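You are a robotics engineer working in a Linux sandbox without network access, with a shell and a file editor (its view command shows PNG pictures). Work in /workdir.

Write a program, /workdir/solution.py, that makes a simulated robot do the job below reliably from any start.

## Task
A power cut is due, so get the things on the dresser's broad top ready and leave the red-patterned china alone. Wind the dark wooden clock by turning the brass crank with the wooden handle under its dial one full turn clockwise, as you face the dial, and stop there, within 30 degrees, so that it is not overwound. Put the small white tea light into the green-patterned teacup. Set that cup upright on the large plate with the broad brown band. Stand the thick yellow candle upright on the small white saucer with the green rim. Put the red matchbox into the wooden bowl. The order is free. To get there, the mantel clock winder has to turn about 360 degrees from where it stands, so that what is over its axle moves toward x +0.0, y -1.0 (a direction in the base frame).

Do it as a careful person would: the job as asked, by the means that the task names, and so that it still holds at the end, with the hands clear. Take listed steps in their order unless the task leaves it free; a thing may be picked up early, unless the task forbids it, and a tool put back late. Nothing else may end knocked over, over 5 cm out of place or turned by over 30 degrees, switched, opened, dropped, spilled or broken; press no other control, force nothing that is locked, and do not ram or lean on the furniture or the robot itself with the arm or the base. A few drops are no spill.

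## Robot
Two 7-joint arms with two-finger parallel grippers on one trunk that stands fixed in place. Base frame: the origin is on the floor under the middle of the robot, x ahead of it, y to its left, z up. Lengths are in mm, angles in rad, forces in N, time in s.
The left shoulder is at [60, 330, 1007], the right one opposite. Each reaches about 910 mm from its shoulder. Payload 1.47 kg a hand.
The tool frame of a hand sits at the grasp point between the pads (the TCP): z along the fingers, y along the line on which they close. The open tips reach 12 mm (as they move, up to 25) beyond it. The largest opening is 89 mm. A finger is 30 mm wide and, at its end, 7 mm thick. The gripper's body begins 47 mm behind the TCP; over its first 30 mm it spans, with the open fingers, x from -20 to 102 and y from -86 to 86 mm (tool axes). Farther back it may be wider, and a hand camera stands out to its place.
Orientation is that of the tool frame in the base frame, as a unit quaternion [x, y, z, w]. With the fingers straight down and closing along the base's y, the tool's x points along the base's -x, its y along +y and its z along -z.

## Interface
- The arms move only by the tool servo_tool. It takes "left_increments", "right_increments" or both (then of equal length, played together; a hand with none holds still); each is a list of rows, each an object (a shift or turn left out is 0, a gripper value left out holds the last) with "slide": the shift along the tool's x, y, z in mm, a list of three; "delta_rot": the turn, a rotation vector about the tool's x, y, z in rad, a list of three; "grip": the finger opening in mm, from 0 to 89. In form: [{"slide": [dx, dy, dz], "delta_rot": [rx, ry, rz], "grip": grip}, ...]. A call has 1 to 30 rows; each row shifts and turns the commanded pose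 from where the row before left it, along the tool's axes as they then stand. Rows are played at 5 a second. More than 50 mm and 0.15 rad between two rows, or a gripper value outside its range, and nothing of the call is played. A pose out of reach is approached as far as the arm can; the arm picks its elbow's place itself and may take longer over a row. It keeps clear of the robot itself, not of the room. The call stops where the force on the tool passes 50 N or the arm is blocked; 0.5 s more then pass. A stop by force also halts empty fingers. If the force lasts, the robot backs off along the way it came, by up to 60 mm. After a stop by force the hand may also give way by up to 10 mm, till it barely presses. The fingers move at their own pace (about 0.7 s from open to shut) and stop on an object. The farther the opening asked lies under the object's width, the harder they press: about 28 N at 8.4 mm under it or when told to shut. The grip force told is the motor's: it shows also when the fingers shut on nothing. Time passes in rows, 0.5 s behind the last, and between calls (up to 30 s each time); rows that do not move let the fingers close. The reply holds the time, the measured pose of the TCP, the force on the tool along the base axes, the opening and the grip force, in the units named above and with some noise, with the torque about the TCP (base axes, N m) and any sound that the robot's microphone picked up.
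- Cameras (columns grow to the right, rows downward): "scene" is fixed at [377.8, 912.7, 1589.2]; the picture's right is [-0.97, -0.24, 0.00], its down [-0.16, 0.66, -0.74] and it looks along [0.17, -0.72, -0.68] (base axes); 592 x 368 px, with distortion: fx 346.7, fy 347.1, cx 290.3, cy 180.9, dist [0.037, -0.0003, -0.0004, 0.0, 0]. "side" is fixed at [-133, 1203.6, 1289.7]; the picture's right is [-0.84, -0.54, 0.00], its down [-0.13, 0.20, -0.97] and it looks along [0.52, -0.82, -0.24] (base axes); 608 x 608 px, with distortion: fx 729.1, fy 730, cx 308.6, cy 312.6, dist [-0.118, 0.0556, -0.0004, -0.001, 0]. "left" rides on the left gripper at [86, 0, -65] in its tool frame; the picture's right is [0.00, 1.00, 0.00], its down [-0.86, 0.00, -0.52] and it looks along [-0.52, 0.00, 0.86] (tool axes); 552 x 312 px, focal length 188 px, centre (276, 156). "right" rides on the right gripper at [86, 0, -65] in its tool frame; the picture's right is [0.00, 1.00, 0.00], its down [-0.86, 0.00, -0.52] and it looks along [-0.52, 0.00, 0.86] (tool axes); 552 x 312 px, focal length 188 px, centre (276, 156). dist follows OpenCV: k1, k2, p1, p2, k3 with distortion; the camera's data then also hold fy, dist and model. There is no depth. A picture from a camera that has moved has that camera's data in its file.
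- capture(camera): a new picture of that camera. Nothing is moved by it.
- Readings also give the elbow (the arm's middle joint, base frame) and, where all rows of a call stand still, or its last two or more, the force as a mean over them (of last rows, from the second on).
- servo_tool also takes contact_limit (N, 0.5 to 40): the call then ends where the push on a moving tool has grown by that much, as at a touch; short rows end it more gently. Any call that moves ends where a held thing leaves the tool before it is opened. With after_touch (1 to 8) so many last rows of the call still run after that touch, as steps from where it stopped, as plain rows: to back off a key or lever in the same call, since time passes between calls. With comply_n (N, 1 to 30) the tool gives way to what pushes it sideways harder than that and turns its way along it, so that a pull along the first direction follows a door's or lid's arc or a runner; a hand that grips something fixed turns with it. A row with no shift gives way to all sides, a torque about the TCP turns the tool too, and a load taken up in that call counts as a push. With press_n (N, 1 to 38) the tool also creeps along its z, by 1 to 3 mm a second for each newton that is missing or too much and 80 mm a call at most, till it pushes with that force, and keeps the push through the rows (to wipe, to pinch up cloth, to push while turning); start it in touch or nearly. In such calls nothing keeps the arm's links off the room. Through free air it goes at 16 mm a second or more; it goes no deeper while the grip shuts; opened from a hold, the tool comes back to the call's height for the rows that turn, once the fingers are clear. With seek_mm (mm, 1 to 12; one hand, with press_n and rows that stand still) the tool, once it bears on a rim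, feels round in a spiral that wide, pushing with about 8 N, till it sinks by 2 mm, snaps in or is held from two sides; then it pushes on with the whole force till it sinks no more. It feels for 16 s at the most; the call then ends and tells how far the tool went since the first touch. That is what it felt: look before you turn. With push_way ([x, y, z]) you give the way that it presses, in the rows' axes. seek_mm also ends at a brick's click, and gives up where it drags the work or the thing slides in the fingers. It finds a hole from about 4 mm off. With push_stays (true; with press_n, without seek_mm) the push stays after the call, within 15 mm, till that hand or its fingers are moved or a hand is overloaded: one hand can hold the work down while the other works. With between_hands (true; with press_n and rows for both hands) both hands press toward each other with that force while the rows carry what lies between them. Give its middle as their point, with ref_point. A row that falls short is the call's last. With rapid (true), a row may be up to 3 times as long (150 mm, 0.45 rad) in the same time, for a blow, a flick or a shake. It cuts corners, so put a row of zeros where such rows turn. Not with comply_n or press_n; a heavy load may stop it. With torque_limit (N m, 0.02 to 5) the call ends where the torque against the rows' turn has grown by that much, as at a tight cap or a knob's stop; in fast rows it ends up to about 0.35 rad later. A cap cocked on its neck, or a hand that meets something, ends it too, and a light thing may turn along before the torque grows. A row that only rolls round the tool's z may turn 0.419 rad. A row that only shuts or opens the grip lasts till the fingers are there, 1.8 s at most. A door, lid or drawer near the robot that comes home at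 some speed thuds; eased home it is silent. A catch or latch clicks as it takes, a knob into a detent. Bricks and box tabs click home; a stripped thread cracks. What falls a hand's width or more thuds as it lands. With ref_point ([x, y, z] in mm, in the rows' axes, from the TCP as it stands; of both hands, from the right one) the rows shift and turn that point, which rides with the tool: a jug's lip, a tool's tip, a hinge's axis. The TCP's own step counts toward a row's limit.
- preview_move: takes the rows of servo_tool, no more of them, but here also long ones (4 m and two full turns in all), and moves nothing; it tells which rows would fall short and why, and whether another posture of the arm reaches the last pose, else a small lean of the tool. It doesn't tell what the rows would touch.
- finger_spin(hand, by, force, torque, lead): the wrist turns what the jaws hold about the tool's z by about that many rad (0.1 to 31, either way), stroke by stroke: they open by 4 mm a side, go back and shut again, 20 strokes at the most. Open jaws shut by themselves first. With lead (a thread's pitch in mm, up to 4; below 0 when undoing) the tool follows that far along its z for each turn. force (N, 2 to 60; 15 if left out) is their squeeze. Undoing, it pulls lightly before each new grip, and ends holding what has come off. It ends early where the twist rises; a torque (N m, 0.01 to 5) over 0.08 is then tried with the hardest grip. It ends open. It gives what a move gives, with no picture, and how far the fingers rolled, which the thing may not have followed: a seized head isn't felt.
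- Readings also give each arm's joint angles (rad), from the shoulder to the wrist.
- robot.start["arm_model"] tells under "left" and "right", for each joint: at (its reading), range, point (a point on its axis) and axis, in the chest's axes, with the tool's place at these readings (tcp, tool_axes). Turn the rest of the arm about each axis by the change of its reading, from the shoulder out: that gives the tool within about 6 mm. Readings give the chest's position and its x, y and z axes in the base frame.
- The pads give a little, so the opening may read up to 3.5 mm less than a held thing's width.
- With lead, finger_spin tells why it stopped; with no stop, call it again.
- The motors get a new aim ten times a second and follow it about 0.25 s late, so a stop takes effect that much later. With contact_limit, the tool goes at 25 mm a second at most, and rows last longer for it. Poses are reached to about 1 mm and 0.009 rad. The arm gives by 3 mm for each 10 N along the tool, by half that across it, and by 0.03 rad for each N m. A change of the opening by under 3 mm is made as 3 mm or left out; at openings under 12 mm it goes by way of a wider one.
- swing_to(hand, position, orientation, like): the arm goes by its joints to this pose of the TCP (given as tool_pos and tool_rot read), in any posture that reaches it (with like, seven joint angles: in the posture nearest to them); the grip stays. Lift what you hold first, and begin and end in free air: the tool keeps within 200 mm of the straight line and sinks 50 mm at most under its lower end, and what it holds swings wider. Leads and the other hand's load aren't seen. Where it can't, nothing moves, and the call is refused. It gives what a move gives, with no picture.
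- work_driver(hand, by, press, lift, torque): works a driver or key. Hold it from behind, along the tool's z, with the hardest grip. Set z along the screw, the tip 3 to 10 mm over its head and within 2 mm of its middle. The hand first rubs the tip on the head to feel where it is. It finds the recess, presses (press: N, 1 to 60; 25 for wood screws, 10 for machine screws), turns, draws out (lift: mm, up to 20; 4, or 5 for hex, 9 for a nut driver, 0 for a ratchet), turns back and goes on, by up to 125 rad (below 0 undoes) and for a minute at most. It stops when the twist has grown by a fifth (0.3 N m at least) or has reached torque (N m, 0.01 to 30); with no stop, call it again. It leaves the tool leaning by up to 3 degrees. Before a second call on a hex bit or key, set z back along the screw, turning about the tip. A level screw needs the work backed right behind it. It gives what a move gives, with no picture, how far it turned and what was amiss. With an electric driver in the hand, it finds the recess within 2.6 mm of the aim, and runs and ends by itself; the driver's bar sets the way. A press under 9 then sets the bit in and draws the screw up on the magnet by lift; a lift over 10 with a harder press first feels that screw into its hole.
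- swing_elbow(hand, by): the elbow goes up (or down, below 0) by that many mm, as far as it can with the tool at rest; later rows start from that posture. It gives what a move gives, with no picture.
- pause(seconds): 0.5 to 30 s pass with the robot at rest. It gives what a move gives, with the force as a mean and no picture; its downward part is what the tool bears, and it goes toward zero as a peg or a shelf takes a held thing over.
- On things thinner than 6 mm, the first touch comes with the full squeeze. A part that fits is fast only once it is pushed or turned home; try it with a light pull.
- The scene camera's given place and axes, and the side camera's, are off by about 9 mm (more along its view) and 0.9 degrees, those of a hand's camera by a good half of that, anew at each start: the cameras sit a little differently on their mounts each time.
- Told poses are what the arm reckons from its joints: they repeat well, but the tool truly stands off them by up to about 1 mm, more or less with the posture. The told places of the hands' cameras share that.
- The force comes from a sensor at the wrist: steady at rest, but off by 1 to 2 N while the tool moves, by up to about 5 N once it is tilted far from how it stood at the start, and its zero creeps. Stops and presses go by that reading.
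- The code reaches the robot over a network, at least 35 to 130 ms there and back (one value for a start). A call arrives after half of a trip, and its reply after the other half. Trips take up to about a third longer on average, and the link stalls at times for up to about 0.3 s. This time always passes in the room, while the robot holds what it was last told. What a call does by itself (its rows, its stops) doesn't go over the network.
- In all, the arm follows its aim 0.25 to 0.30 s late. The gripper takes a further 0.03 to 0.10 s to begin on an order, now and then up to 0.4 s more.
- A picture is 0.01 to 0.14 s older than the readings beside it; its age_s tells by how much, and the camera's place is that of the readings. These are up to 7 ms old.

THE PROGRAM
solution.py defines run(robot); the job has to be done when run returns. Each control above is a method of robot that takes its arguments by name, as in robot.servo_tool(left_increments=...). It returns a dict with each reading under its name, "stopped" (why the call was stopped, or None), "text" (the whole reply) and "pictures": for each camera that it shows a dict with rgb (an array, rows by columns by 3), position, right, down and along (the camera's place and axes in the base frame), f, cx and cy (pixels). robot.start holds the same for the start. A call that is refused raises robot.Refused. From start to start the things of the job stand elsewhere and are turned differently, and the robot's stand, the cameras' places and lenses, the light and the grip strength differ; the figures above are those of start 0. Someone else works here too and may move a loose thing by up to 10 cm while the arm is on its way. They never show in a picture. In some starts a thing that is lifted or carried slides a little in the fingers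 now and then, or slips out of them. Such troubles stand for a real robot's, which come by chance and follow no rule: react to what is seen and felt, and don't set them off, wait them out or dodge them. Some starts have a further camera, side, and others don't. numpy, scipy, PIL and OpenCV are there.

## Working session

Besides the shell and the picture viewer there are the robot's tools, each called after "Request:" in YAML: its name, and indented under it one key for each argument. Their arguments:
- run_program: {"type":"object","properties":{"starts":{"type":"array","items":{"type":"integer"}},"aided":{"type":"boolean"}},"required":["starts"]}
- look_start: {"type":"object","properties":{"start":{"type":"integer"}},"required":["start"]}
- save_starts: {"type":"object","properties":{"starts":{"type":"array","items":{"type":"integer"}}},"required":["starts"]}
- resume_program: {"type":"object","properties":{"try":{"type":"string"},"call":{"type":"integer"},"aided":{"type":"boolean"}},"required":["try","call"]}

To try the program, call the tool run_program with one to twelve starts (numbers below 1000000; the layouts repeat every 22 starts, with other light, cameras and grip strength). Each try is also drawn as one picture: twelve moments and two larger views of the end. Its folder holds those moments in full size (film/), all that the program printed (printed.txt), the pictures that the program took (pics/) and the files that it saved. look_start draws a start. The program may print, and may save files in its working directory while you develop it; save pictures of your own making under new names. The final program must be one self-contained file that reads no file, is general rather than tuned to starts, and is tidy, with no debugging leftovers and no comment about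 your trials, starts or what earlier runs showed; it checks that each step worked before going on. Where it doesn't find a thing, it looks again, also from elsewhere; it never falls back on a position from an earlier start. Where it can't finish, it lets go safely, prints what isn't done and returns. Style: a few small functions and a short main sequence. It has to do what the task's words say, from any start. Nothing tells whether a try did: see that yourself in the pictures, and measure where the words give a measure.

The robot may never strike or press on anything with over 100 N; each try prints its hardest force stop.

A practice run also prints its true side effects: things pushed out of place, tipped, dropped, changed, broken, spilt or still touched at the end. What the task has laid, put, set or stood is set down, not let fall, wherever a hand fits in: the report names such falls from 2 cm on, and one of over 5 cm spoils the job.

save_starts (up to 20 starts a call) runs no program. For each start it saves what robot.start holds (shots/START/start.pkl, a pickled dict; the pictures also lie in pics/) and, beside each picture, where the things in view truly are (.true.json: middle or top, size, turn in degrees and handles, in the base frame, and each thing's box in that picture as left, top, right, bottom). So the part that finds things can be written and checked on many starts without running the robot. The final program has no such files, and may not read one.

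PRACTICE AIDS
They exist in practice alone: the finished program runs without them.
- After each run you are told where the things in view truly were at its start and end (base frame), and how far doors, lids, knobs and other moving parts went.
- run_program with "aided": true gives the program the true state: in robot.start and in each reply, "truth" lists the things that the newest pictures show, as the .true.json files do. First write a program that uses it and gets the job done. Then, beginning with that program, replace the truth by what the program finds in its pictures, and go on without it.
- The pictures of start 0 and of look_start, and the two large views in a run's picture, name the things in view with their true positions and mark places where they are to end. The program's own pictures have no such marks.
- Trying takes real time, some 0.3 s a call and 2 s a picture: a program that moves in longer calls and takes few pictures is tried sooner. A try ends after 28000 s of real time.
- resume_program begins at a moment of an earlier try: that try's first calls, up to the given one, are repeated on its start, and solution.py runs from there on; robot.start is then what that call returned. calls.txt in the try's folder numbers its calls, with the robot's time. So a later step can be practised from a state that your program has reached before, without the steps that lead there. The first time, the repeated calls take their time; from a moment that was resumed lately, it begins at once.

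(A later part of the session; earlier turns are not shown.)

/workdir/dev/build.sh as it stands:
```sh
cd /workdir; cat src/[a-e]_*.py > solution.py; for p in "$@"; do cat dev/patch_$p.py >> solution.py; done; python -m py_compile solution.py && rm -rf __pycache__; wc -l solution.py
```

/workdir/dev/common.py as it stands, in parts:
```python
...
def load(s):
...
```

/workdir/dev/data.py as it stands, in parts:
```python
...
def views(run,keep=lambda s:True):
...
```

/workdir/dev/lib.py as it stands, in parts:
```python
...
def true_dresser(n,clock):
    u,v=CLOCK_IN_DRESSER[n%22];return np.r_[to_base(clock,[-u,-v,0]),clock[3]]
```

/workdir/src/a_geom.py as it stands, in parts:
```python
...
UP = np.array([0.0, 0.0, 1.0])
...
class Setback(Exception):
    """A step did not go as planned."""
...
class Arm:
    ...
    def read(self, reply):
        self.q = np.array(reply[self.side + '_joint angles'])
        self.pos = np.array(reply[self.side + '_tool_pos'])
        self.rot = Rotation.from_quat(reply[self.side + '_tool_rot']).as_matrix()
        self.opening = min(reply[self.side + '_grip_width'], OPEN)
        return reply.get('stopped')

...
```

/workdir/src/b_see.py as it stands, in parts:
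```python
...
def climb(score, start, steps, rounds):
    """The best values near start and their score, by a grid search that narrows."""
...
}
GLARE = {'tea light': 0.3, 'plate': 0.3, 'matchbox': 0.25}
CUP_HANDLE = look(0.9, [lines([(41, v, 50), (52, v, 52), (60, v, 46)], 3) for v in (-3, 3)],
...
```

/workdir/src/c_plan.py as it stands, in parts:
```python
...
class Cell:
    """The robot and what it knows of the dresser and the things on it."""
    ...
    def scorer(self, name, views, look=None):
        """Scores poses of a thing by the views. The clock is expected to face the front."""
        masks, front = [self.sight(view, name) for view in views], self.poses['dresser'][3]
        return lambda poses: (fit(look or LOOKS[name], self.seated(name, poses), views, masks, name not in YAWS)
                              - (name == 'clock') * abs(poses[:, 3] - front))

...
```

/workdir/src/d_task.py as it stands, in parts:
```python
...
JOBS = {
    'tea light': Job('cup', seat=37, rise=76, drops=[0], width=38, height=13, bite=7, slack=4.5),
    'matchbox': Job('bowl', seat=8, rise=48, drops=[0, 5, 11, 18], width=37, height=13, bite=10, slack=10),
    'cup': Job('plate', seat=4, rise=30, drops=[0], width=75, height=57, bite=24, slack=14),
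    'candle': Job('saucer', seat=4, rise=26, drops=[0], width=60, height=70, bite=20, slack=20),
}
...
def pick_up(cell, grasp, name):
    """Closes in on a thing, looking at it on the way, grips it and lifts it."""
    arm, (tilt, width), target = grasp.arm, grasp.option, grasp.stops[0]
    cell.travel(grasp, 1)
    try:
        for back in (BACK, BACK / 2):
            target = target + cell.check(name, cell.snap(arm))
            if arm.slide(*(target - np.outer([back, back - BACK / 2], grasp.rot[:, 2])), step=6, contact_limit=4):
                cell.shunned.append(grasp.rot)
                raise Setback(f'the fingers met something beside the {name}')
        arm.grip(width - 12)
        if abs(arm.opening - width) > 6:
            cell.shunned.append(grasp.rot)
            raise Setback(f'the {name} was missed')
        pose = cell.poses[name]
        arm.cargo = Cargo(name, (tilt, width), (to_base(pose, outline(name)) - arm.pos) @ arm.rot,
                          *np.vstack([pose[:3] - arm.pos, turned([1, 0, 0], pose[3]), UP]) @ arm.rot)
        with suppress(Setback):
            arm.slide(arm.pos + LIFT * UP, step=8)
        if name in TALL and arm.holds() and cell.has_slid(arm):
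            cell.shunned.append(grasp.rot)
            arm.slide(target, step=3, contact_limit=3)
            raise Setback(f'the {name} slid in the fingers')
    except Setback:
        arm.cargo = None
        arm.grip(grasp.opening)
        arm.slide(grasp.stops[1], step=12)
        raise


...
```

```bash
cd /workdir/dev && cat cal.py | head -30; cat > err.py <<'E'
from s9 import *
# error of close single views against truth, in tool axes
for run in sys.argv[1:]:
    tl=pickle.load(open(f'/workdir/runs/{run}/tilt.pkl','rb'));out={'left':[],'right':[]}
    for s in views(run,lambda s:s['own'] and s['i']>0 and not s['held'] and s['own'].pos[2]<1040):
        v=s['v'];v.camera.tilt=tl[s['cam']];T=s['T'];a=s['own']
        n=min(('tea light','matchbox','cup','candle'),key=lambda n:np.linalg.norm(T[n][:3]+[0,0,JOBS[n].height]-a.pos))
        if np.linalg.norm(T[n][:3]-a.pos)>150 or (n=='tea light' and T[n][2]>904):continue
        c=Cell.__new__(Cell);c.poses={k:p for k,p in T.items() if k!='crank'};c.poses['dresser']=true_dresser(int(run.split('start')[1]),T['clock'])
        p,sc=climb(c.scorer(n,[v]),T[n],(3,3,0,0),4);e=(p-T[n])[:3];y=a.rot[:,1];x=np.cross(y,-UP)
        out[s['cam']].append((e@x,e@y));off=v.camera.offset
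        if len(sys.argv)==2:print(s['i'],s['cam'],n,round(e@x,1),round(e@y,1),round(sc,2),off)
    print(run,{k:(np.mean(o,0).round(1).tolist(),float(np.linalg.norm(o,axis=1).max().round(1))) for k,o in out.items() if o})
E
python err.py 016_start62; python err.py $(cd ../runs; ls -d 015_* 016_*)
```

```text
from s2 import *
import os
OUT=pickle.load(open('cal.pkl','rb')) if os.path.exists('cal.pkl') else {}
for run in sys.argv[1:]:
    tl=pickle.load(open(f'/workdir/runs/{run}/tilt.pkl','rb'));S=views(run,lambda s:s['own'] and not s['held'] and 0<s['i']<260)
    for cam in('left','right'):
        G=[]
        for s in S:
            if s['cam']!=cam:continue
            v=s['v'];T=s['T'];v.camera.tilt=tl[cam]
            c=Cell.__new__(Cell);c.poses={k:p for k,p in T.items() if k!='crank'};c.poses['dresser']=true_dresser(int(run[9:]),T['clock'])
            for n in('plate','bowl','candle','cup','matchbox','tea light'):
                if n=='tea light' and T[n][2]>903:continue
                lk=LOOKS[n];mid=lk.segments[0,0,2]*UP
                if n=='clock':
                    lk=look(1,[arch(68.5,0,32)],white=[arch(30,0,8)]);mid=162*UP
                    if (turned([1,0,0],T[n][3])@unit(T[n][:3]+mid-v.centre))<.7:continue
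                px,d=v.project(T[n][:3]+mid)
                if d<30 or not(25<px[0]<527 and 25<px[1]<287):continue
                if n=='clock':
                    m=v.free;f=lambda P:fit(lk,np.c_[to_base(T[n],P[:,:3]),T[n][3]+0*P[:,0]],[v],[m]);q,sc=climb(f,np.zeros(4),(0,3,3,0),5);p=to_base(T[n],q[:3])
                else:p,sc=climb(c.scorer(n,[v]),T[n],(2.5,2.5,0,0),5)
                if sc>1.4:G.append((v,T[n][:3]+mid,v.project(p[:3]+mid)[0],n))
        if len(G)<12:continue
        def res(x):
            R=Rotation.from_rotvec(x[3:]/300).as_matrix();o=[]
            for v,P,px,n in G:
                q=v.lens@(R@(v.axes@(P-v.centre)-x[:3]));o.append(q[:2]/q[2]-px)
            return np.concatenate(o+[x/60])
        r0=res(np.zeros(6));x=least_squares(res,np.zeros(6),loss='soft_l1',f_scale=.5).x;OUT[run,cam]=x
23 right tea light 3.9 2.2 1.7 [  1.  -1. -12.]
25 right tea light 3.0 0.8 1.65 [  1.  -1. -12.]
43 right matchbox 2.9 3.1 1.6 [  1.  -1. -12.]
45 right matchbox 1.4 1.7 1.45 [  1.  -1. -12.]
62 right matchbox 1.7 2.0 1.62 [  1.  -1. -11.]
68 right cup 4.4 2.0 1.57 [  1.  -1. -11.]
70 right cup 2.0 2.2 1.62 [  1.  -1. -11.]
84 right cup 4.6 2.0 1.54 [  1.  -1. -11.]
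93 right candle 2.2 1.5 1.57 [  0.  -1. -11.]
016_start62 {'right': ([2.9, 2.0], 5.0)}
015_start28 {'left': ([1.0, 0.5], 3.5)}
015_start45 {'right': ([1.0, -1.0], 3.4)}
015_start48 {'right': ([-0.1, -0.2], 6.8)}
015_start49 {'right': ([1.0, 2.1], 3.5)}
015_start50 {'left': ([1.1, 1.3], 3.2)}
015_start51 {'right': ([-0.6, 1.4], 2.7)}
015_start52 {'right': ([0.3, 1.0], 2.7)}
015_start53 {'right': ([1.8, -1.5], 4.3)}
016_start45 {'right': ([1.1, -1.8], 4.6)}
016_start54 {'right': ([1.0, -1.2], 2.9)}
016_start55 {'left': ([-1.1, -0.9], 1.9), 'right': ([-0.7, 2.2], 3.7)}
016_start56 {'left': ([-0.4, 1.1], 1.2), 'right': ([0.5, -1.1], 3.4)}
016_start57 {'right': ([-0.7, -0.0], 2.0)}
016_start58 {'left': ([0.8, 1.2], 2.7), 'right': ([1.0, -0.1], 2.1)}
016_start59 {'left': ([2.2, 2.1], 3.1), 'right': ([1.0, -0.6], 5.4)}
016_start60 {'left': ([0.8, 1.6], 3.0)}
016_start61 {'right': ([1.2, -1.2], 2.7)}
016_start62 {'right': ([2.9, 2.0], 5.0)}
016_start63 {'right': ([0.5, -0.3], 2.6)}
016_start64 {'right': ([1.1, -2.0], 8.0)}
```

```bash
cd /workdir && python - <<'E'
p='src/b_see.py';s=open(p).read()
s=s.replace("GLARE = {'tea light': 0.3, 'plate': 0.3, 'matchbox': 0.25}","GLARE = {'tea light': 0.3, 'plate': 0.3, 'matchbox': 0.25, 'cup': 0.12}")
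open(p,'w').write(s)
p='src/d_task.py';s=open(p).read()
s=s.replace("""        if abs(arm.opening - width) > 6:
            cell.shunned.append(grasp.rot)
            raise Setback(f'the {name} was missed')
""","""        if arm.opening < width - 8:
            cell.lost.add(name)
            raise Setback(f'the {name} was missed')
        if arm.opening > width + 6:
            cell.shunned.append(grasp.rot)
            raise Setback(f'the {name} is askew in the fingers')
""")
open(p,'w').write(s)
E
sh dev/build.sh log; python -c "import solution"
```

```text
1181 solution.py
```

Request:
run_program:
  starts: [65,67,68,69,70,71,72,73,74,75,76,77]
  aided: true

```text
start 65: the program ran to its end; ended at 291 s after 160 calls; force stops 0; side effects: none; picture: runs/024_start65/film.png
truly, at the start (base frame, mm): mantel clock winder middle [646.0, -109.0, 951.0], turned to 0.0 degrees (shut 0.0, open 360.0); tea light middle [520.0, -271.0, 907.0], turned -58.0 degrees; teacup middle [441.0, -459.0, 932.0], turned -35.0 degrees; brown-rimmed plate middle [368.0, -622.0, 908.0], turned -45.0 degrees; candle middle [118.0, -625.0, 945.0], turned 100.0 degrees; saucer middle [432.0, -452.0, 905.0], turned -37.0 degrees; matchbox middle [429.0, -837.0, 908.0], turned 88.0 degrees; wooden dish middle [630.0, -550.0, 923.0], turned 31.0 degrees; teacup middle [553.0, -733.0, 1202.0], turned -162.0 degrees; saucer middle [564.0, -730.0, 1176.0], turned -125.0 degrees; teacup middle [656.0, -630.0, 1202.0], turned -165.0 degrees; saucer middle [667.0, -627.0, 1176.0], turned -73.0 degrees; teacup middle [451.0, -835.0, 1202.0], turned -165.0 degrees; saucer middle [462.0, -832.0, 1176.0], turned -116.0 degrees; teacup middle [759.0, -528.0, 1202.0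], turned -161.0 degrees; saucer middle [769.0, -525.0, 1176.0], turned -72.0 degrees
truly, at the end (base frame, mm): mantel clock winder middle [646.0, -108.0, 951.0], turned to 360.8 degrees (shut 0.0, open 360.0); tea light middle [369.0, -622.0, 918.0], turned 127.0 degrees; teacup middle [368.0, -633.0, 932.0], turned -99.0 degrees; brown-rimmed plate middle [368.0, -622.0, 908.0], turned -45.0 degrees; candle middle [433.0, -452.0, 949.0], turned 162.0 degrees; saucer middle [432.0, -452.0, 905.0], turned -37.0 degrees; matchbox middle [629.0, -549.0, 916.0], turned 160.0 degrees; wooden dish middle [630.0, -550.0, 923.0], turned 31.0 degrees; teacup middle [451.0, -835.0, 1202.0], turned -165.0 degrees; saucer middle [462.0, -832.0, 1176.0], turned -116.0 degrees; teacup middle [553.0, -733.0, 1202.0], turned -162.0 degrees; saucer middle [564.0, -730.0, 1176.0], turned -125.0 degrees; drinking glass middle [403.0, -792.0, 1520.0], turned -111.0 degrees; drinking glass middle [463.0, -732.0, 1520.0], turned -108.0 degrees
truly, parts that move: mantel clock winder turns from 0 (shut) to 360 (open) degrees: 0 at the start, 0 to 360.8 on the way, 360.8 at the end; dresser right drawer slides from 0 (shut) to 336 (open) mm: 0 at the start, 0 to 0 on the way, 0 at the end; dresser left drawer slides from 0 (shut) to 336 (open) mm: 0 at the start, 0 to 0 on the way, 0 at the end
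   find 13 matchbox 4 25 False err [3.0, -3.0, 0.0] score 0.96
   find 13 matchbox 4 None False err [4.0, -4.0, 0.0] score 0.96
   find 75 cup 1 120 True err [4.0, -2.0, 0.0] score 1.55
   find 87 cup 1 120 True err [-1.0, -6.0, 0.0] score 1.53
candle: the saucer is not where it was
   find 143 clock 1 120 True err [5.0, -1.0, 0.0] score 1.57
All done.
calls 160 real 412 cpu 60

start 67: the program ran to its end; ended at 244 s after 140 calls; force stops 0; side effects: none; picture: runs/024_start67/film.png
truly, at the start (base frame, mm): mantel clock winder middle [826.0, 72.0, 951.0], turned to 0.0 degrees (shut 0.0, open 360.0); tea light middle [793.0, -178.0, 907.0], turned 71.0 degrees; teacup middle [621.0, -278.0, 932.0], turned -35.0 degrees; brown-rimmed plate middle [689.0, -476.0, 908.0], turned 43.0 degrees; candle middle [393.0, -527.0, 945.0], turned 156.0 degrees; saucer middle [612.0, -272.0, 905.0], turned -37.0 degrees; matchbox middle [534.0, -580.0, 908.0], turned 91.0 degrees; wooden dish middle [899.0, -320.0, 923.0], turned -128.0 degrees
truly, at the end (base frame, mm): mantel clock winder middle [829.0, 75.0, 952.0], turned to 369.9 degrees (shut 0.0, open 360.0); tea light middle [691.0, -477.0, 918.0], turned 0.0 degrees; teacup middle [699.0, -486.0, 932.0], turned -50.0 degrees; brown-rimmed plate middle [689.0, -476.0, 908.0], turned 43.0 degrees; candle middle [611.0, -273.0, 949.0], turned -163.0 degrees; saucer middle [612.0, -272.0, 905.0], turned -37.0 degrees; matchbox middle [898.0, -320.0, 916.0], turned -179.0 degrees; wooden dish middle [899.0, -320.0, 923.0], turned -128.0 degrees
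truly, parts that move: mantel clock winder turns from 0 (shut) to 360 (open) degrees: 0 at the start, 0 to 369.9 on the way, 369.9 at the end; dresser right drawer slides from 0 (shut) to 336 (open) mm: 0 at the start, 0 to 0 on the way, 0 at the end; dresser left drawer slides from 0 (shut) to 336 (open) mm: 0 at the start, 0 to 0 on the way, 0 at the end
   cup share 30 0.56 err [ 3.  -2.4] 1.35
   find 64 cup 1 120 True err [4.0, -3.0, 0.0] score 1.45
All done.
calls 140 real 323 cpu 33

start 68: the program ran to its end; ended at 244 s after 138 calls; force stops 0; side effects: none; picture: runs/024_start68/film.png
truly, at the start (base frame, mm): mantel clock winder middle [789.0, 106.0, 951.0], turned to 0.0 degrees (shut 0.0, open 360.0); tea light middle [694.0, -95.0, 907.0], turned 33.0 degrees; teacup middle [584.0, -245.0, 932.0], turned -35.0 degrees; brown-rimmed plate middle [455.0, -406.0, 908.0], turned -46.0 degrees; candle middle [405.0, -596.0, 945.0], turned 20.0 degrees; saucer middle [575.0, -238.0, 905.0], turned -37.0 degrees; matchbox middle [275.0, -525.0, 908.0], turned -150.0 degrees; wooden dish middle [748.0, -321.0, 923.0], turned 119.0 degrees
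truly, at the end (base frame, mm): mantel clock winder middle [788.0, 104.0, 951.0], turned to 354.7 degrees (shut 0.0, open 360.0); tea light middle [456.0, -405.0, 918.0], turned -1.0 degrees; teacup middle [466.0, -411.0, 932.0], turned -33.0 degrees; brown-rimmed plate middle [455.0, -406.0, 908.0], turned -46.0 degrees; candle middle [574.0, -237.0, 949.0], turned 20.0 degrees; saucer middle [575.0, -238.0, 905.0], turned -37.0 degrees; matchbox middle [749.0, -321.0, 916.0], turned -20.0 degrees; wooden dish middle [748.0, -321.0, 923.0], turned 119.0 degrees; teacup middle [557.0, -729.0, 1202.0], turned -165.0 degrees; saucer middle [568.0, -726.0, 1176.0], turned -116.0 degrees
truly, parts that move: mantel clock winder turns from 0 (shut) to 360 (open) degrees: 0 at the start, 0 to 354.7 on the way, 354.7 at the end; dresser right glass door turns from 0 (shut) to 100 (open) degrees: 0 at the start, 0 to 0 on the way, 0 at the end; dresser left drawer slides from 0 (shut) to 336 (open) mm: 0 at the start, 0 to 0 on the way, 0 at the end; dresser right drawer slides from 0 (shut) to 336 (open) mm: 0 at the start, 0 to 0 on the way, 0 at the end
All done.
calls 138 real 336 cpu 34

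start 69: the program ran to its end; ended at 312 s after 182 calls; force stops 0; side effects: none; picture: runs/024_start69/film.png
truly, at the start (base frame, mm): mantel clock winder middle [452.0, 230.0, 951.0], turned to 0.0 degrees (shut 0.0, open 360.0); tea light middle [584.0, -36.0, 907.0], turned -6.0 degrees; teacup middle [554.0, -163.0, 932.0], turned 10.0 degrees; brown-rimmed plate middle [618.0, -330.0, 908.0], turned 0.0 degrees; candle middle [650.0, -520.0, 945.0], turned -54.0 degrees; saucer middle [543.0, -165.0, 905.0], turned 8.0 degrees; matchbox middle [779.0, -478.0, 908.0], turned 150.0 degrees; wooden dish middle [856.0, -13.0, 923.0], turned 99.0 degrees; mantel clock middle [548.0, 230.0, 1022.0], turned -90.0 degrees; pencil middle [670.0, 150.0, 993.0], turned 180.0 degrees; pencil middle [683.0, 137.0, 993.0], turned -90.0 degrees; pencil middle [683.0, 163.0, 993.0], turned 90.0 degrees; pencil middle [696.0, 150.0, 993.0], turned 0.0 degrees; pencil vase middle [683.0, 150.0, 963.0], turned 0.0 degrees
truly, at the end (base frame, mm): mantel clock winder middle [452.0, 228.0, 951.0], turned to 355.7 degrees (shut 0.0, open 360.0); tea light middle [619.0, -332.0, 918.0], turned -65.0 degrees; teacup middle [630.0, -335.0, 932.0], turned -20.0 degrees; brown-rimmed plate middle [618.0, -330.0, 908.0], turned 0.0 degrees; candle middle [543.0, -168.0, 949.0], turned -64.0 degrees; saucer middle [543.0, -165.0, 905.0], turned 8.0 degrees; matchbox middle [871.0, -7.0, 916.0], turned -153.0 degrees; wooden dish middle [856.0, -13.0, 923.0], turned 99.0 degrees
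truly, parts that move: mantel clock winder turns from 0 (shut) to 360 (open) degrees: 0 at the start, 0 to 355.7 on the way, 355.7 at the end; dresser left drawer slides from 0 (shut) to 336 (open) mm: 0 at the start, 0 to 0 on the way, 0 at the end; dresser right drawer slides from 0 (shut) to 336 (open) mm: 0 at the start, 0 to 0 on the way, 0 at the end
   plan 43 matchbox right 45 37 5.5 
   swing off [-0.48  0.15  0.55 -0.02  0.07 -0.05 -0.25]
All done.
calls 182 real 387 cpu 37

start 70: the program ran to its end; ended at 239 s after 142 calls; force stops 0; side effects: none; picture: runs/024_start70/film.png
truly, at the start (base frame, mm): mantel clock winder middle [571.0, 230.0, 951.0], turned to 0.0 degrees (shut 0.0, open 360.0); tea light middle [540.0, -81.0, 907.0], turned -8.0 degrees; teacup middle [673.0, -163.0, 932.0], turned 10.0 degrees; brown-rimmed plate middle [806.0, -402.0, 908.0], turned 14.0 degrees; candle middle [626.0, -522.0, 945.0], turned 62.0 degrees; saucer middle [662.0, -165.0, 905.0], turned 8.0 degrees; matchbox middle [558.0, -425.0, 908.0], turned 128.0 degrees; wooden dish middle [886.0, -21.0, 923.0], turned -34.0 degrees; mantel clock middle [667.0, 230.0, 1022.0], turned -90.0 degrees
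truly, at the end (base frame, mm): mantel clock winder middle [571.0, 228.0, 951.0], turned to 355.5 degrees (shut 0.0, open 360.0); tea light middle [806.0, -403.0, 918.0], turned -56.0 degrees; teacup middle [818.0, -407.0, 932.0], turned -18.0 degrees; brown-rimmed plate middle [806.0, -402.0, 908.0], turned 14.0 degrees; candle middle [661.0, -164.0, 949.0], turned 141.0 degrees; saucer middle [662.0, -165.0, 905.0], turned 8.0 degrees; matchbox middle [886.0, -20.0, 916.0], turned -170.0 degrees; wooden dish middle [886.0, -21.0, 923.0], turned -34.0 degrees
truly, parts that move: mantel clock winder turns from 0 (shut) to 360 (open) degrees: 0 at the start, 0 to 355.5 on the way, 355.5 at the end; dresser left drawer slides from 0 (shut) to 336 (open) mm: 0 at the start, 0 to 0 on the way, 0 at the end; dresser right drawer slides from 0 (shut) to 336 (open) mm: 0 at the start, 0 to 0 on the way, 0 at the end
matchbox: the right arm refused a move: it found no way there; nothing moved
All done.
calls 141 real 320 cpu 35

start 71: the program ran to its end; ended at 241 s after 137 calls; force stops 0; side effects: none; picture: runs/024_start71/film.png
truly, at the start (base frame, mm): mantel clock winder middle [728.0, 44.0, 951.0], turned to 0.0 degrees (shut 0.0, open 360.0); tea light middle [631.0, -164.0, 907.0], turned -16.0 degrees; teacup middle [523.0, -306.0, 932.0], turned -35.0 degrees; brown-rimmed plate middle [400.0, -473.0, 908.0], turned 59.0 degrees; candle middle [290.0, -619.0, 945.0], turned -109.0 degrees; saucer middle [513.0, -300.0, 905.0], turned -37.0 degrees; matchbox middle [522.0, -622.0, 908.0], turned -141.0 degrees; wooden dish middle [716.0, -399.0, 923.0], turned -81.0 degrees; teacup middle [589.0, -698.0, 1202.0], turned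 -162.0 degrees; saucer middle [600.0, -694.0, 1176.0], turned -125.0 degrees; saucer middle [497.0, -797.0, 1176.0], turned -116.0 degrees; teacup middle [486.0, -800.0, 1202.0], turned -165.0 degrees; teacup middle [691.0, -595.0, 1202.0], turned -165.0 degrees; saucer middle [702.0, -592.0, 1176.0], turned -73.0 degrees; drinking glass middle [559.0, -636.0, 1520.0], turned -121.0 degrees; dresser right drawer middle [418.0, -548.0, 769.0], slid to 0.0 (shut 0.0, open 336.0)
truly, at the end (base frame, mm): mantel clock winder middle [730.0, 46.0, 951.0], turned to 365.6 degrees (shut 0.0, open 360.0); tea light middle [400.0, -476.0, 918.0], turned -50.0 degrees; teacup middle [408.0, -483.0, 932.0], turned -41.0 degrees; brown-rimmed plate middle [400.0, -473.0, 908.0], turned 59.0 degrees; candle middle [514.0, -302.0, 949.0], turned -59.0 degrees; saucer middle [514.0, -300.0, 905.0], turned -37.0 degrees; matchbox middle [717.0, -400.0, 916.0], turned -110.0 degrees; wooden dish middle [716.0, -399.0, 923.0], turned -81.0 degrees; teacup middle [486.0, -800.0, 1202.0], turned -165.0 degrees; saucer middle [497.0, -797.0, 1176.0], turned -116.0 degrees
truly, parts that move: mantel clock winder turns from 0 (shut) to 360 (open) degrees: 0 at the start, 0 to 365.6 on the way, 365.6 at the end; dresser right drawer slides from 0 (shut) to 336 (open) mm: 0 at the start, 0 to 0 on the way, 0 at the end; dresser right glass door turns from 0 (shut) to 100 (open) degrees: 0 at the start, 0 to 0 on the way, 0 at the end; dresser left drawer slides from 0 (shut) to 336 (open) mm: 0 at the start, 0 to 0 on the way, 0 at the end
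candle: the saucer is not where it was
All done.
calls 137 real 326 cpu 34

start 72: the program ran to its end; ended at 245 s after 143 calls; force stops 0; side effects: none; picture: runs/024_start72/film.png
truly, at the start (base frame, mm): mantel clock winder middle [584.0, 790.0, 951.0], turned to 0.0 degrees (shut 0.0, open 360.0); tea light middle [691.0, 597.0, 907.0], turned -115.0 degrees; teacup middle [686.0, 397.0, 932.0], turned 10.0 degrees; brown-rimmed plate middle [750.0, 230.0, 908.0], turned 0.0 degrees; candle middle [774.0, -19.0, 945.0], turned 1.0 degrees; saucer middle [675.0, 395.0, 905.0], turned 8.0 degrees; matchbox middle [896.0, 163.0, 908.0], turned -103.0 degrees; wooden dish middle [882.0, 536.0, 923.0], turned 15.0 degrees
truly, at the end (base frame, mm): mantel clock winder middle [584.0, 788.0, 951.0], turned to 354.3 degrees (shut 0.0, open 360.0); tea light middle [752.0, 230.0, 918.0], turned -172.0 degrees; teacup middle [763.0, 230.0, 932.0], turned 1.0 degrees; brown-rimmed plate middle [750.0, 230.0, 908.0], turned 0.0 degrees; candle middle [675.0, 395.0, 949.0], turned 41.0 degrees; saucer middle [675.0, 395.0, 905.0], turned 8.0 degrees; matchbox middle [881.0, 535.0, 916.0], turned -80.0 degrees; wooden dish middle [882.0, 536.0, 923.0], turned 15.0 degrees
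truly, parts that move: mantel clock winder turns from 0 (shut) to 360 (open) degrees: 0 at the start, 0 to 354.3 on the way, 354.3 at the end; dresser left drawer slides from 0 (shut) to 336 (open) mm: 0 at the start, 0 to 0 on the way, 0 at the end; dresser right drawer slides from 0 (shut) to 336 (open) mm: 0 at the start, 0 to 0 on the way, 0 at the end
   cup share 31 0.59 err [ 2.4 -1. ] 1.43
All done.
calls 143 real 350 cpu 33

start 73: the program ran to its end; ended at 231 s after 144 calls; force stops 0; side effects: none; picture: runs/024_start73/film.png
truly, at the start (base frame, mm): mantel clock winder middle [741.0, 58.0, 951.0], turned to 0.0 degrees (shut 0.0, open 360.0); tea light middle [572.0, -153.0, 907.0], turned 178.0 degrees; teacup middle [536.0, -293.0, 932.0], turned -35.0 degrees; brown-rimmed plate middle [553.0, -618.0, 908.0], turned 125.0 degrees; candle middle [347.0, -564.0, 945.0], turned -32.0 degrees; saucer middle [527.0, -286.0, 905.0], turned -37.0 degrees; matchbox middle [356.0, -371.0, 908.0], turned -114.0 degrees; wooden dish middle [751.0, -391.0, 923.0], turned 25.0 degrees; teacup middle [557.0, -729.0, 1202.0], turned -165.0 degrees; saucer middle [568.0, -726.0, 1176.0], turned -116.0 degrees; teacup middle [660.0, -627.0, 1202.0], turned -162.0 degrees; saucer middle [670.0, -624.0, 1176.0], turned -125.0 degrees; teacup middle [762.0, -524.0, 1202.0], turned -165.0 degrees; saucer middle [773.0, -521.0, 1176.0], turned -73.0 degrees; dresser right drawer middle [488.0, -477.0, 769.0], slid to 0.0 (shut 0.0, open 336.0)
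truly, at the end (base frame, mm): mantel clock winder middle [742.0, 58.0, 951.0], turned to 362.3 degrees (shut 0.0, open 360.0); tea light middle [555.0, -617.0, 918.0], turned 101.0 degrees; teacup middle [562.0, -625.0, 932.0], turned -51.0 degrees; brown-rimmed plate middle [553.0, -618.0, 908.0], turned 125.0 degrees; candle middle [527.0, -284.0, 949.0], turned 8.0 degrees; saucer middle [527.0, -286.0, 905.0], turned -37.0 degrees; matchbox middle [753.0, -391.0, 916.0], turned -40.0 degrees; wooden dish middle [751.0, -391.0, 923.0], turned 25.0 degrees; teacup middle [557.0, -729.0, 1202.0], turned -165.0 degrees; saucer middle [568.0, -726.0, 1176.0], turned -116.0 degrees
truly, parts that move: mantel clock winder turns from 0 (shut) to 360 (open) degrees: 0 at the start, 0 to 362.3 on the way, 362.3 at the end; dresser right drawer slides from 0 (shut) to 336 (open) mm: 0 at the start, 0 to 0 on the way, 0 at the end; dresser left drawer slides from 0 (shut) to 336 (open) mm: 0 at the start, 0 to 0 on the way, 0 at the end
All done.
calls 144 real 329 cpu 33

start 74: the program ran to its end; ended at 297 s after 171 calls; force stops 0; side effects: none; picture: runs/024_start74/film.png
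truly, at the start (base frame, mm): mantel clock winder middle [541.0, 330.0, 951.0], turned to 0.0 degrees (shut 0.0, open 360.0); tea light middle [524.0, -130.0, 907.0], turned 150.0 degrees; teacup middle [643.0, -63.0, 932.0], turned 10.0 degrees; brown-rimmed plate middle [707.0, -230.0, 908.0], turned 0.0 degrees; candle middle [528.0, -264.0, 945.0], turned -140.0 degrees; saucer middle [632.0, -65.0, 905.0], turned 8.0 degrees; matchbox middle [849.0, -378.0, 908.0], turned 90.0 degrees; wooden dish middle [822.0, 93.0, 923.0], turned 94.0 degrees; mantel clock middle [637.0, 330.0, 1022.0], turned -90.0 degrees
truly, at the end (base frame, mm): mantel clock winder middle [541.0, 329.0, 951.0], turned to 357.1 degrees (shut 0.0, open 360.0); tea light middle [707.0, -228.0, 918.0], turned 121.0 degrees; teacup middle [717.0, -222.0, 932.0], turned 31.0 degrees; brown-rimmed plate middle [707.0, -230.0, 908.0], turned 0.0 degrees; candle middle [631.0, -63.0, 949.0], turned -120.0 degrees; saucer middle [632.0, -65.0, 905.0], turned 8.0 degrees; matchbox middle [831.0, 97.0, 916.0], turned -161.0 degrees; wooden dish middle [822.0, 93.0, 923.0], turned 94.0 degrees
truly, parts that move: mantel clock winder turns from 0 (shut) to 360 (open) degrees: 0 at the start, 0 to 357.1 on the way, 357.1 at the end; dresser right drawer slides from 0 (shut) to 336 (open) mm: 0 at the start, 0 to 0 on the way, 0 at the end; dresser left drawer slides from 0 (shut) to 336 (open) mm: 0 at the start, 0 to 0 on the way, 0 at the end
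   plan 35 matchbox right 50 37 7.3 
matchbox: the matchbox is askew in the fingers
   plan 44 matchbox right 50 37 15.2 
matchbox: the matchbox is askew in the fingers
   plan 52 matchbox right 55 37 22.7 
   swing off [ 0.26  0.13 -0.36  0.   -0.09  0.01  0.32]
All done.
calls 171 real 399 cpu 49

start 75: the program ran to its end; ended at 274 s after 163 calls; force stops 0; side effects: none; picture: runs/024_start75/film.png
truly, at the start (base frame, mm): mantel clock winder middle [484.0, 290.0, 951.0], turned to 0.0 degrees (shut 0.0, open 360.0); tea light middle [552.0, 65.0, 907.0], turned -35.0 degrees; teacup middle [586.0, -103.0, 932.0], turned 10.0 degrees; brown-rimmed plate middle [784.0, -268.0, 908.0], turned -82.0 degrees; candle middle [537.0, -493.0, 945.0], turned 174.0 degrees; saucer middle [575.0, -105.0, 905.0], turned 8.0 degrees; matchbox middle [785.0, -466.0, 908.0], turned 88.0 degrees; wooden dish middle [784.0, 23.0, 923.0], turned 148.0 degrees; mantel clock middle [580.0, 290.0, 1022.0], turned -90.0 degrees; pencil middle [702.0, 210.0, 993.0], turned 180.0 degrees; pencil middle [715.0, 197.0, 993.0], turned -90.0 degrees; pencil middle [715.0, 223.0, 993.0], turned 90.0 degrees; pencil middle [728.0, 210.0, 993.0], turned 0.0 degrees; pencil vase middle [715.0, 210.0, 963.0], turned 0.0 degrees
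truly, at the end (base frame, mm): mantel clock winder middle [484.0, 287.0, 952.0], turned to 353.7 degrees (shut 0.0, open 360.0); tea light middle [785.0, -269.0, 918.0], turned -90.0 degrees; teacup middle [796.0, -271.0, 932.0], turned -9.0 degrees; brown-rimmed plate middle [784.0, -268.0, 908.0], turned -81.0 degrees; candle middle [575.0, -102.0, 949.0], turned -123.0 degrees; saucer middle [575.0, -105.0, 905.0], turned 8.0 degrees; matchbox middle [786.0, 28.0, 916.0], turned -160.0 degrees; wooden dish middle [784.0, 23.0, 923.0], turned 148.0 degrees
truly, parts that move: mantel clock winder turns from 0 (shut) to 360 (open) degrees: 0 at the start, 0 to 353.7 on the way, 353.7 at the end; dresser right drawer slides from 0 (shut) to 336 (open) mm: 0 at the start, 0 to 0 on the way, 0 at the end; dresser left drawer slides from 0 (shut) to 336 (open) mm: 0 at the start, 0 to 0 on the way, 0 at the end
All done.
calls 163 real 364 cpu 32

start 76: the program ran to its end; ended at 261 s after 148 calls; force stops 0; side effects: none; picture: runs/024_start76/film.png
truly, at the start (base frame, mm): mantel clock winder middle [708.0, 24.0, 951.0], turned to 0.0 degrees (shut 0.0, open 360.0); tea light middle [606.0, -265.0, 907.0], turned -135.0 degrees; teacup middle [503.0, -326.0, 932.0], turned -35.0 degrees; brown-rimmed plate middle [366.0, -505.0, 908.0], turned 38.0 degrees; candle middle [212.0, -643.0, 945.0], turned -116.0 degrees; saucer middle [494.0, -319.0, 905.0], turned -37.0 degrees; matchbox middle [531.0, -686.0, 908.0], turned 69.0 degrees; wooden dish middle [791.0, -517.0, 923.0], turned -40.0 degrees; saucer middle [600.0, -694.0, 1176.0], turned -125.0 degrees; teacup middle [589.0, -698.0, 1202.0], turned -162.0 degrees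; teacup middle [691.0, -595.0, 1202.0], turned -165.0 degrees; saucer middle [702.0, -592.0, 1176.0], turned -73.0 degrees; saucer middle [497.0, -797.0, 1176.0], turned -116.0 degrees; teacup middle [486.0, -800.0, 1202.0], turned -165.0 degrees; dresser right drawer middle [418.0, -548.0, 769.0], slid to 0.0 (shut 0.0, open 336.0); teacup middle [794.0, -493.0, 1202.0], turned -161.0 degrees
truly, at the end (base frame, mm): mantel clock winder middle [709.0, 25.0, 951.0], turned to 362.5 degrees (shut 0.0, open 360.0); tea light middle [366.0, -504.0, 918.0], turned 171.0 degrees; teacup middle [375.0, -512.0, 932.0], turned -41.0 degrees; brown-rimmed plate middle [366.0, -505.0, 908.0], turned 38.0 degrees; candle middle [495.0, -318.0, 949.0], turned -6.0 degrees; saucer middle [494.0, -319.0, 905.0], turned -37.0 degrees; matchbox middle [790.0, -513.0, 916.0], turned 149.0 degrees; wooden dish middle [791.0, -517.0, 923.0], turned -40.0 degrees; teacup middle [486.0, -800.0, 1202.0], turned -165.0 degrees; saucer middle [497.0, -797.0, 1176.0], turned -116.0 degrees; drinking glass middle [439.0, -756.0, 1520.0], turned -111.0 degrees
truly, parts that move: mantel clock winder turns from 0 (shut) to 360 (open) degrees: 0 at the start, 0 to 362.5 on the way, 362.5 at the end; dresser right drawer slides from 0 (shut) to 336 (open) mm: 0 at the start, 0 to 0 on the way, 0 at the end; dresser left drawer slides from 0 (shut) to 336 (open) mm: 0 at the start, 0 to 0 on the way, 0 at the end
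   swing off [-0.03  0.   -0.01 -0.   -0.23  0.    0.21]
All done.
calls 148 real 348 cpu 35

start 77: the program ran to its end; ended at 312 s after 186 calls; force stops 0; side effects: none; picture: runs/024_start77/film.png
truly, at the start (base frame, mm): mantel clock winder middle [484.0, 505.0, 951.0], turned to 0.0 degrees (shut 0.0, open 360.0); tea light middle [552.0, 247.0, 907.0], turned 68.0 degrees; teacup middle [586.0, 112.0, 932.0], turned 10.0 degrees; brown-rimmed plate middle [848.0, -69.0, 908.0], turned -119.0 degrees; candle middle [694.0, -326.0, 945.0], turned -168.0 degrees; saucer middle [575.0, 110.0, 905.0], turned 8.0 degrees; matchbox middle [650.0, -237.0, 908.0], turned 176.0 degrees; wooden dish middle [879.0, 299.0, 923.0], turned 79.0 degrees; mantel clock middle [580.0, 505.0, 1022.0], turned -90.0 degrees
truly, at the end (base frame, mm): mantel clock winder middle [484.0, 502.0, 952.0], turned to 353.7 degrees (shut 0.0, open 360.0); tea light middle [848.0, -69.0, 918.0], turned 91.0 degrees; teacup middle [859.0, -71.0, 932.0], turned -9.0 degrees; brown-rimmed plate middle [848.0, -69.0, 908.0], turned -119.0 degrees; candle middle [574.0, 111.0, 949.0], turned -128.0 degrees; saucer middle [575.0, 110.0, 905.0], turned 8.0 degrees; matchbox middle [881.0, 301.0, 916.0], turned -170.0 degrees; wooden dish middle [879.0, 299.0, 923.0], turned 79.0 degrees
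truly, parts that move: mantel clock winder turns from 0 (shut) to 360 (open) degrees: 0 at the start, 0 to 353.7 on the way, 353.7 at the end; dresser left drawer slides from 0 (shut) to 336 (open) mm: 0 at the start, 0 to 0 on the way, 0 at the end; dresser right drawer slides from 0 (shut) to 336 (open) mm: 0 at the start, 0 to 0 on the way, 0 at the end
   swing off [ 0.01  0.   -0.09 -0.01 -0.39  0.    0.4 ]
   crank 87 79
   handle off 183 28
   find 183 matchbox 3 25 True err [3.0, 1.0, 0.0] score 1.17
All done.
calls 186 real 414 cpu 34
```

Request:
save_starts:
  starts: [5000,5001,5002,5003,5004,5005,5006,5007,5008,5009,5010,5011,5012,5013,5014,5015,5016,5017,5018,5019]

```text
shots/5000: start.pkl, pics/000_scene.true.json, pics/000_right.true.json, pics/000_left.true.json, pics/000_side.true.json
shots/5001: start.pkl, pics/000_scene.true.json, pics/000_right.true.json, pics/000_left.true.json, pics/000_side.true.json
shots/5002: start.pkl, pics/000_scene.true.json, pics/000_right.true.json, pics/000_left.true.json, pics/000_side.true.json
shots/5003: start.pkl, pics/000_scene.true.json, pics/000_right.true.json, pics/000_left.true.json, pics/000_side.true.json
shots/5004: start.pkl, pics/000_scene.true.json, pics/000_right.true.json, pics/000_left.true.json, pics/000_side.true.json
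shots/5005: start.pkl, pics/000_scene.true.json, pics/000_right.true.json, pics/000_left.true.json, pics/000_side.true.json
shots/5006: start.pkl, pics/000_scene.true.json, pics/000_right.true.json, pics/000_left.true.json, pics/000_side.true.json
shots/5007: start.pkl, pics/000_scene.true.json, pics/000_right.true.json, pics/000_left.true.json, pics/000_side.true.json
shots/5008: start.pkl, pics/000_scene.true.json, pics/000_right.true.json, pics/000_left.true.json, pics/000_side.true.json
shots/5009: start.pkl, pics/000_scene.true.json, pics/000_right.true.json, pics/000_left.true.json, pics/000_side.true.json
shots/5010: start.pkl, pics/000_scene.true.json, pics/000_right.true.json, pics/000_left.true.json, pics/000_side.true.json
shots/5011: start.pkl, pics/000_scene.true.json, pics/000_right.true.json, pics/000_left.true.json, pics/000_side.true.json
shots/5012: start.pkl, pics/000_scene.true.json, pics/000_right.true.json, pics/000_left.true.json, pics/000_side.true.json
shots/5013: start.pkl, pics/000_scene.true.json, pics/000_right.true.json, pics/000_left.true.json, pics/000_side.true.json
shots/5014: start.pkl, pics/000_scene.true.json, pics/000_right.true.json, pics/000_left.true.json, pics/000_side.true.json
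shots/5015: start.pkl, pics/000_scene.true.json, pics/000_right.true.json, pics/000_left.true.json, pics/000_side.true.json
shots/5016: start.pkl, pics/000_scene.true.json, pics/000_right.true.json, pics/000_left.true.json, pics/000_side.true.json
shots/5017: start.pkl, pics/000_scene.true.json, pics/000_right.true.json, pics/000_left.true.json, pics/000_side.true.json
shots/5018: start.pkl, pics/000_scene.true.json, pics/000_right.true.json, pics/000_left.true.json, pics/000_side.true.json
shots/5019: start.pkl, pics/000_scene.true.json, pics/000_right.true.json, pics/000_left.true.json, pics/000_side.true.json
```

```bash
cd /workdir/dev; cat common.py | head -20; ls ../shots | tr '\n' ' '; df -h /workdir | tail -1
```

```text
import pickle,json,glob,numpy as np,cv2
def load(s):
    st=pickle.load(open(f'/workdir/shots/{s}/start.pkl','rb'))
    T={};A=[]
    for f in glob.glob(f'/workdir/shots/{s}/pics/*.true.json'):
        for t in json.load(open(f))['things']:
            A.append(t)
            if t['centre'][2]<1100: T[t['name']]=t
    w=T['mantel clock winder']
    a=np.array(w['axis'],float);a/=np.linalg.norm(a)
    R=np.array([a,np.cross([0,0,1],a),[0,0,1]]).T
    o=np.array(w['pivot'],float);o[2]=0
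    return st,T,A,o,R
def proj(p,P):
    P=np.atleast_2d(P)-p['position']
    z=P@p['along'];x=P@p['right']/z;y=P@p['down']/z
    if 'dist' in p:
        k1,k2,p1,p2,k3=p['dist'];r=x*x+y*y
        g=1+k1*r+k2*r*r+k3*r**3
        x,y=x*g+2*p1*x*y+p2*(r+2*x*x),y*g+p1*(r+2*y*y)+2*p2*x*y
0 1 10 11 12 13 14 15 16 17 18 19 2 20 21 22 23 3 4 44 5 5000 5001 5002 5003 5004 5005 5006 5007 5008 5009 5010 5011 5012 5013 5014 5015 5016 5017 5018 5019 6 7 8 9 /dev/vda        252G  5.9G   76G   8% /
```

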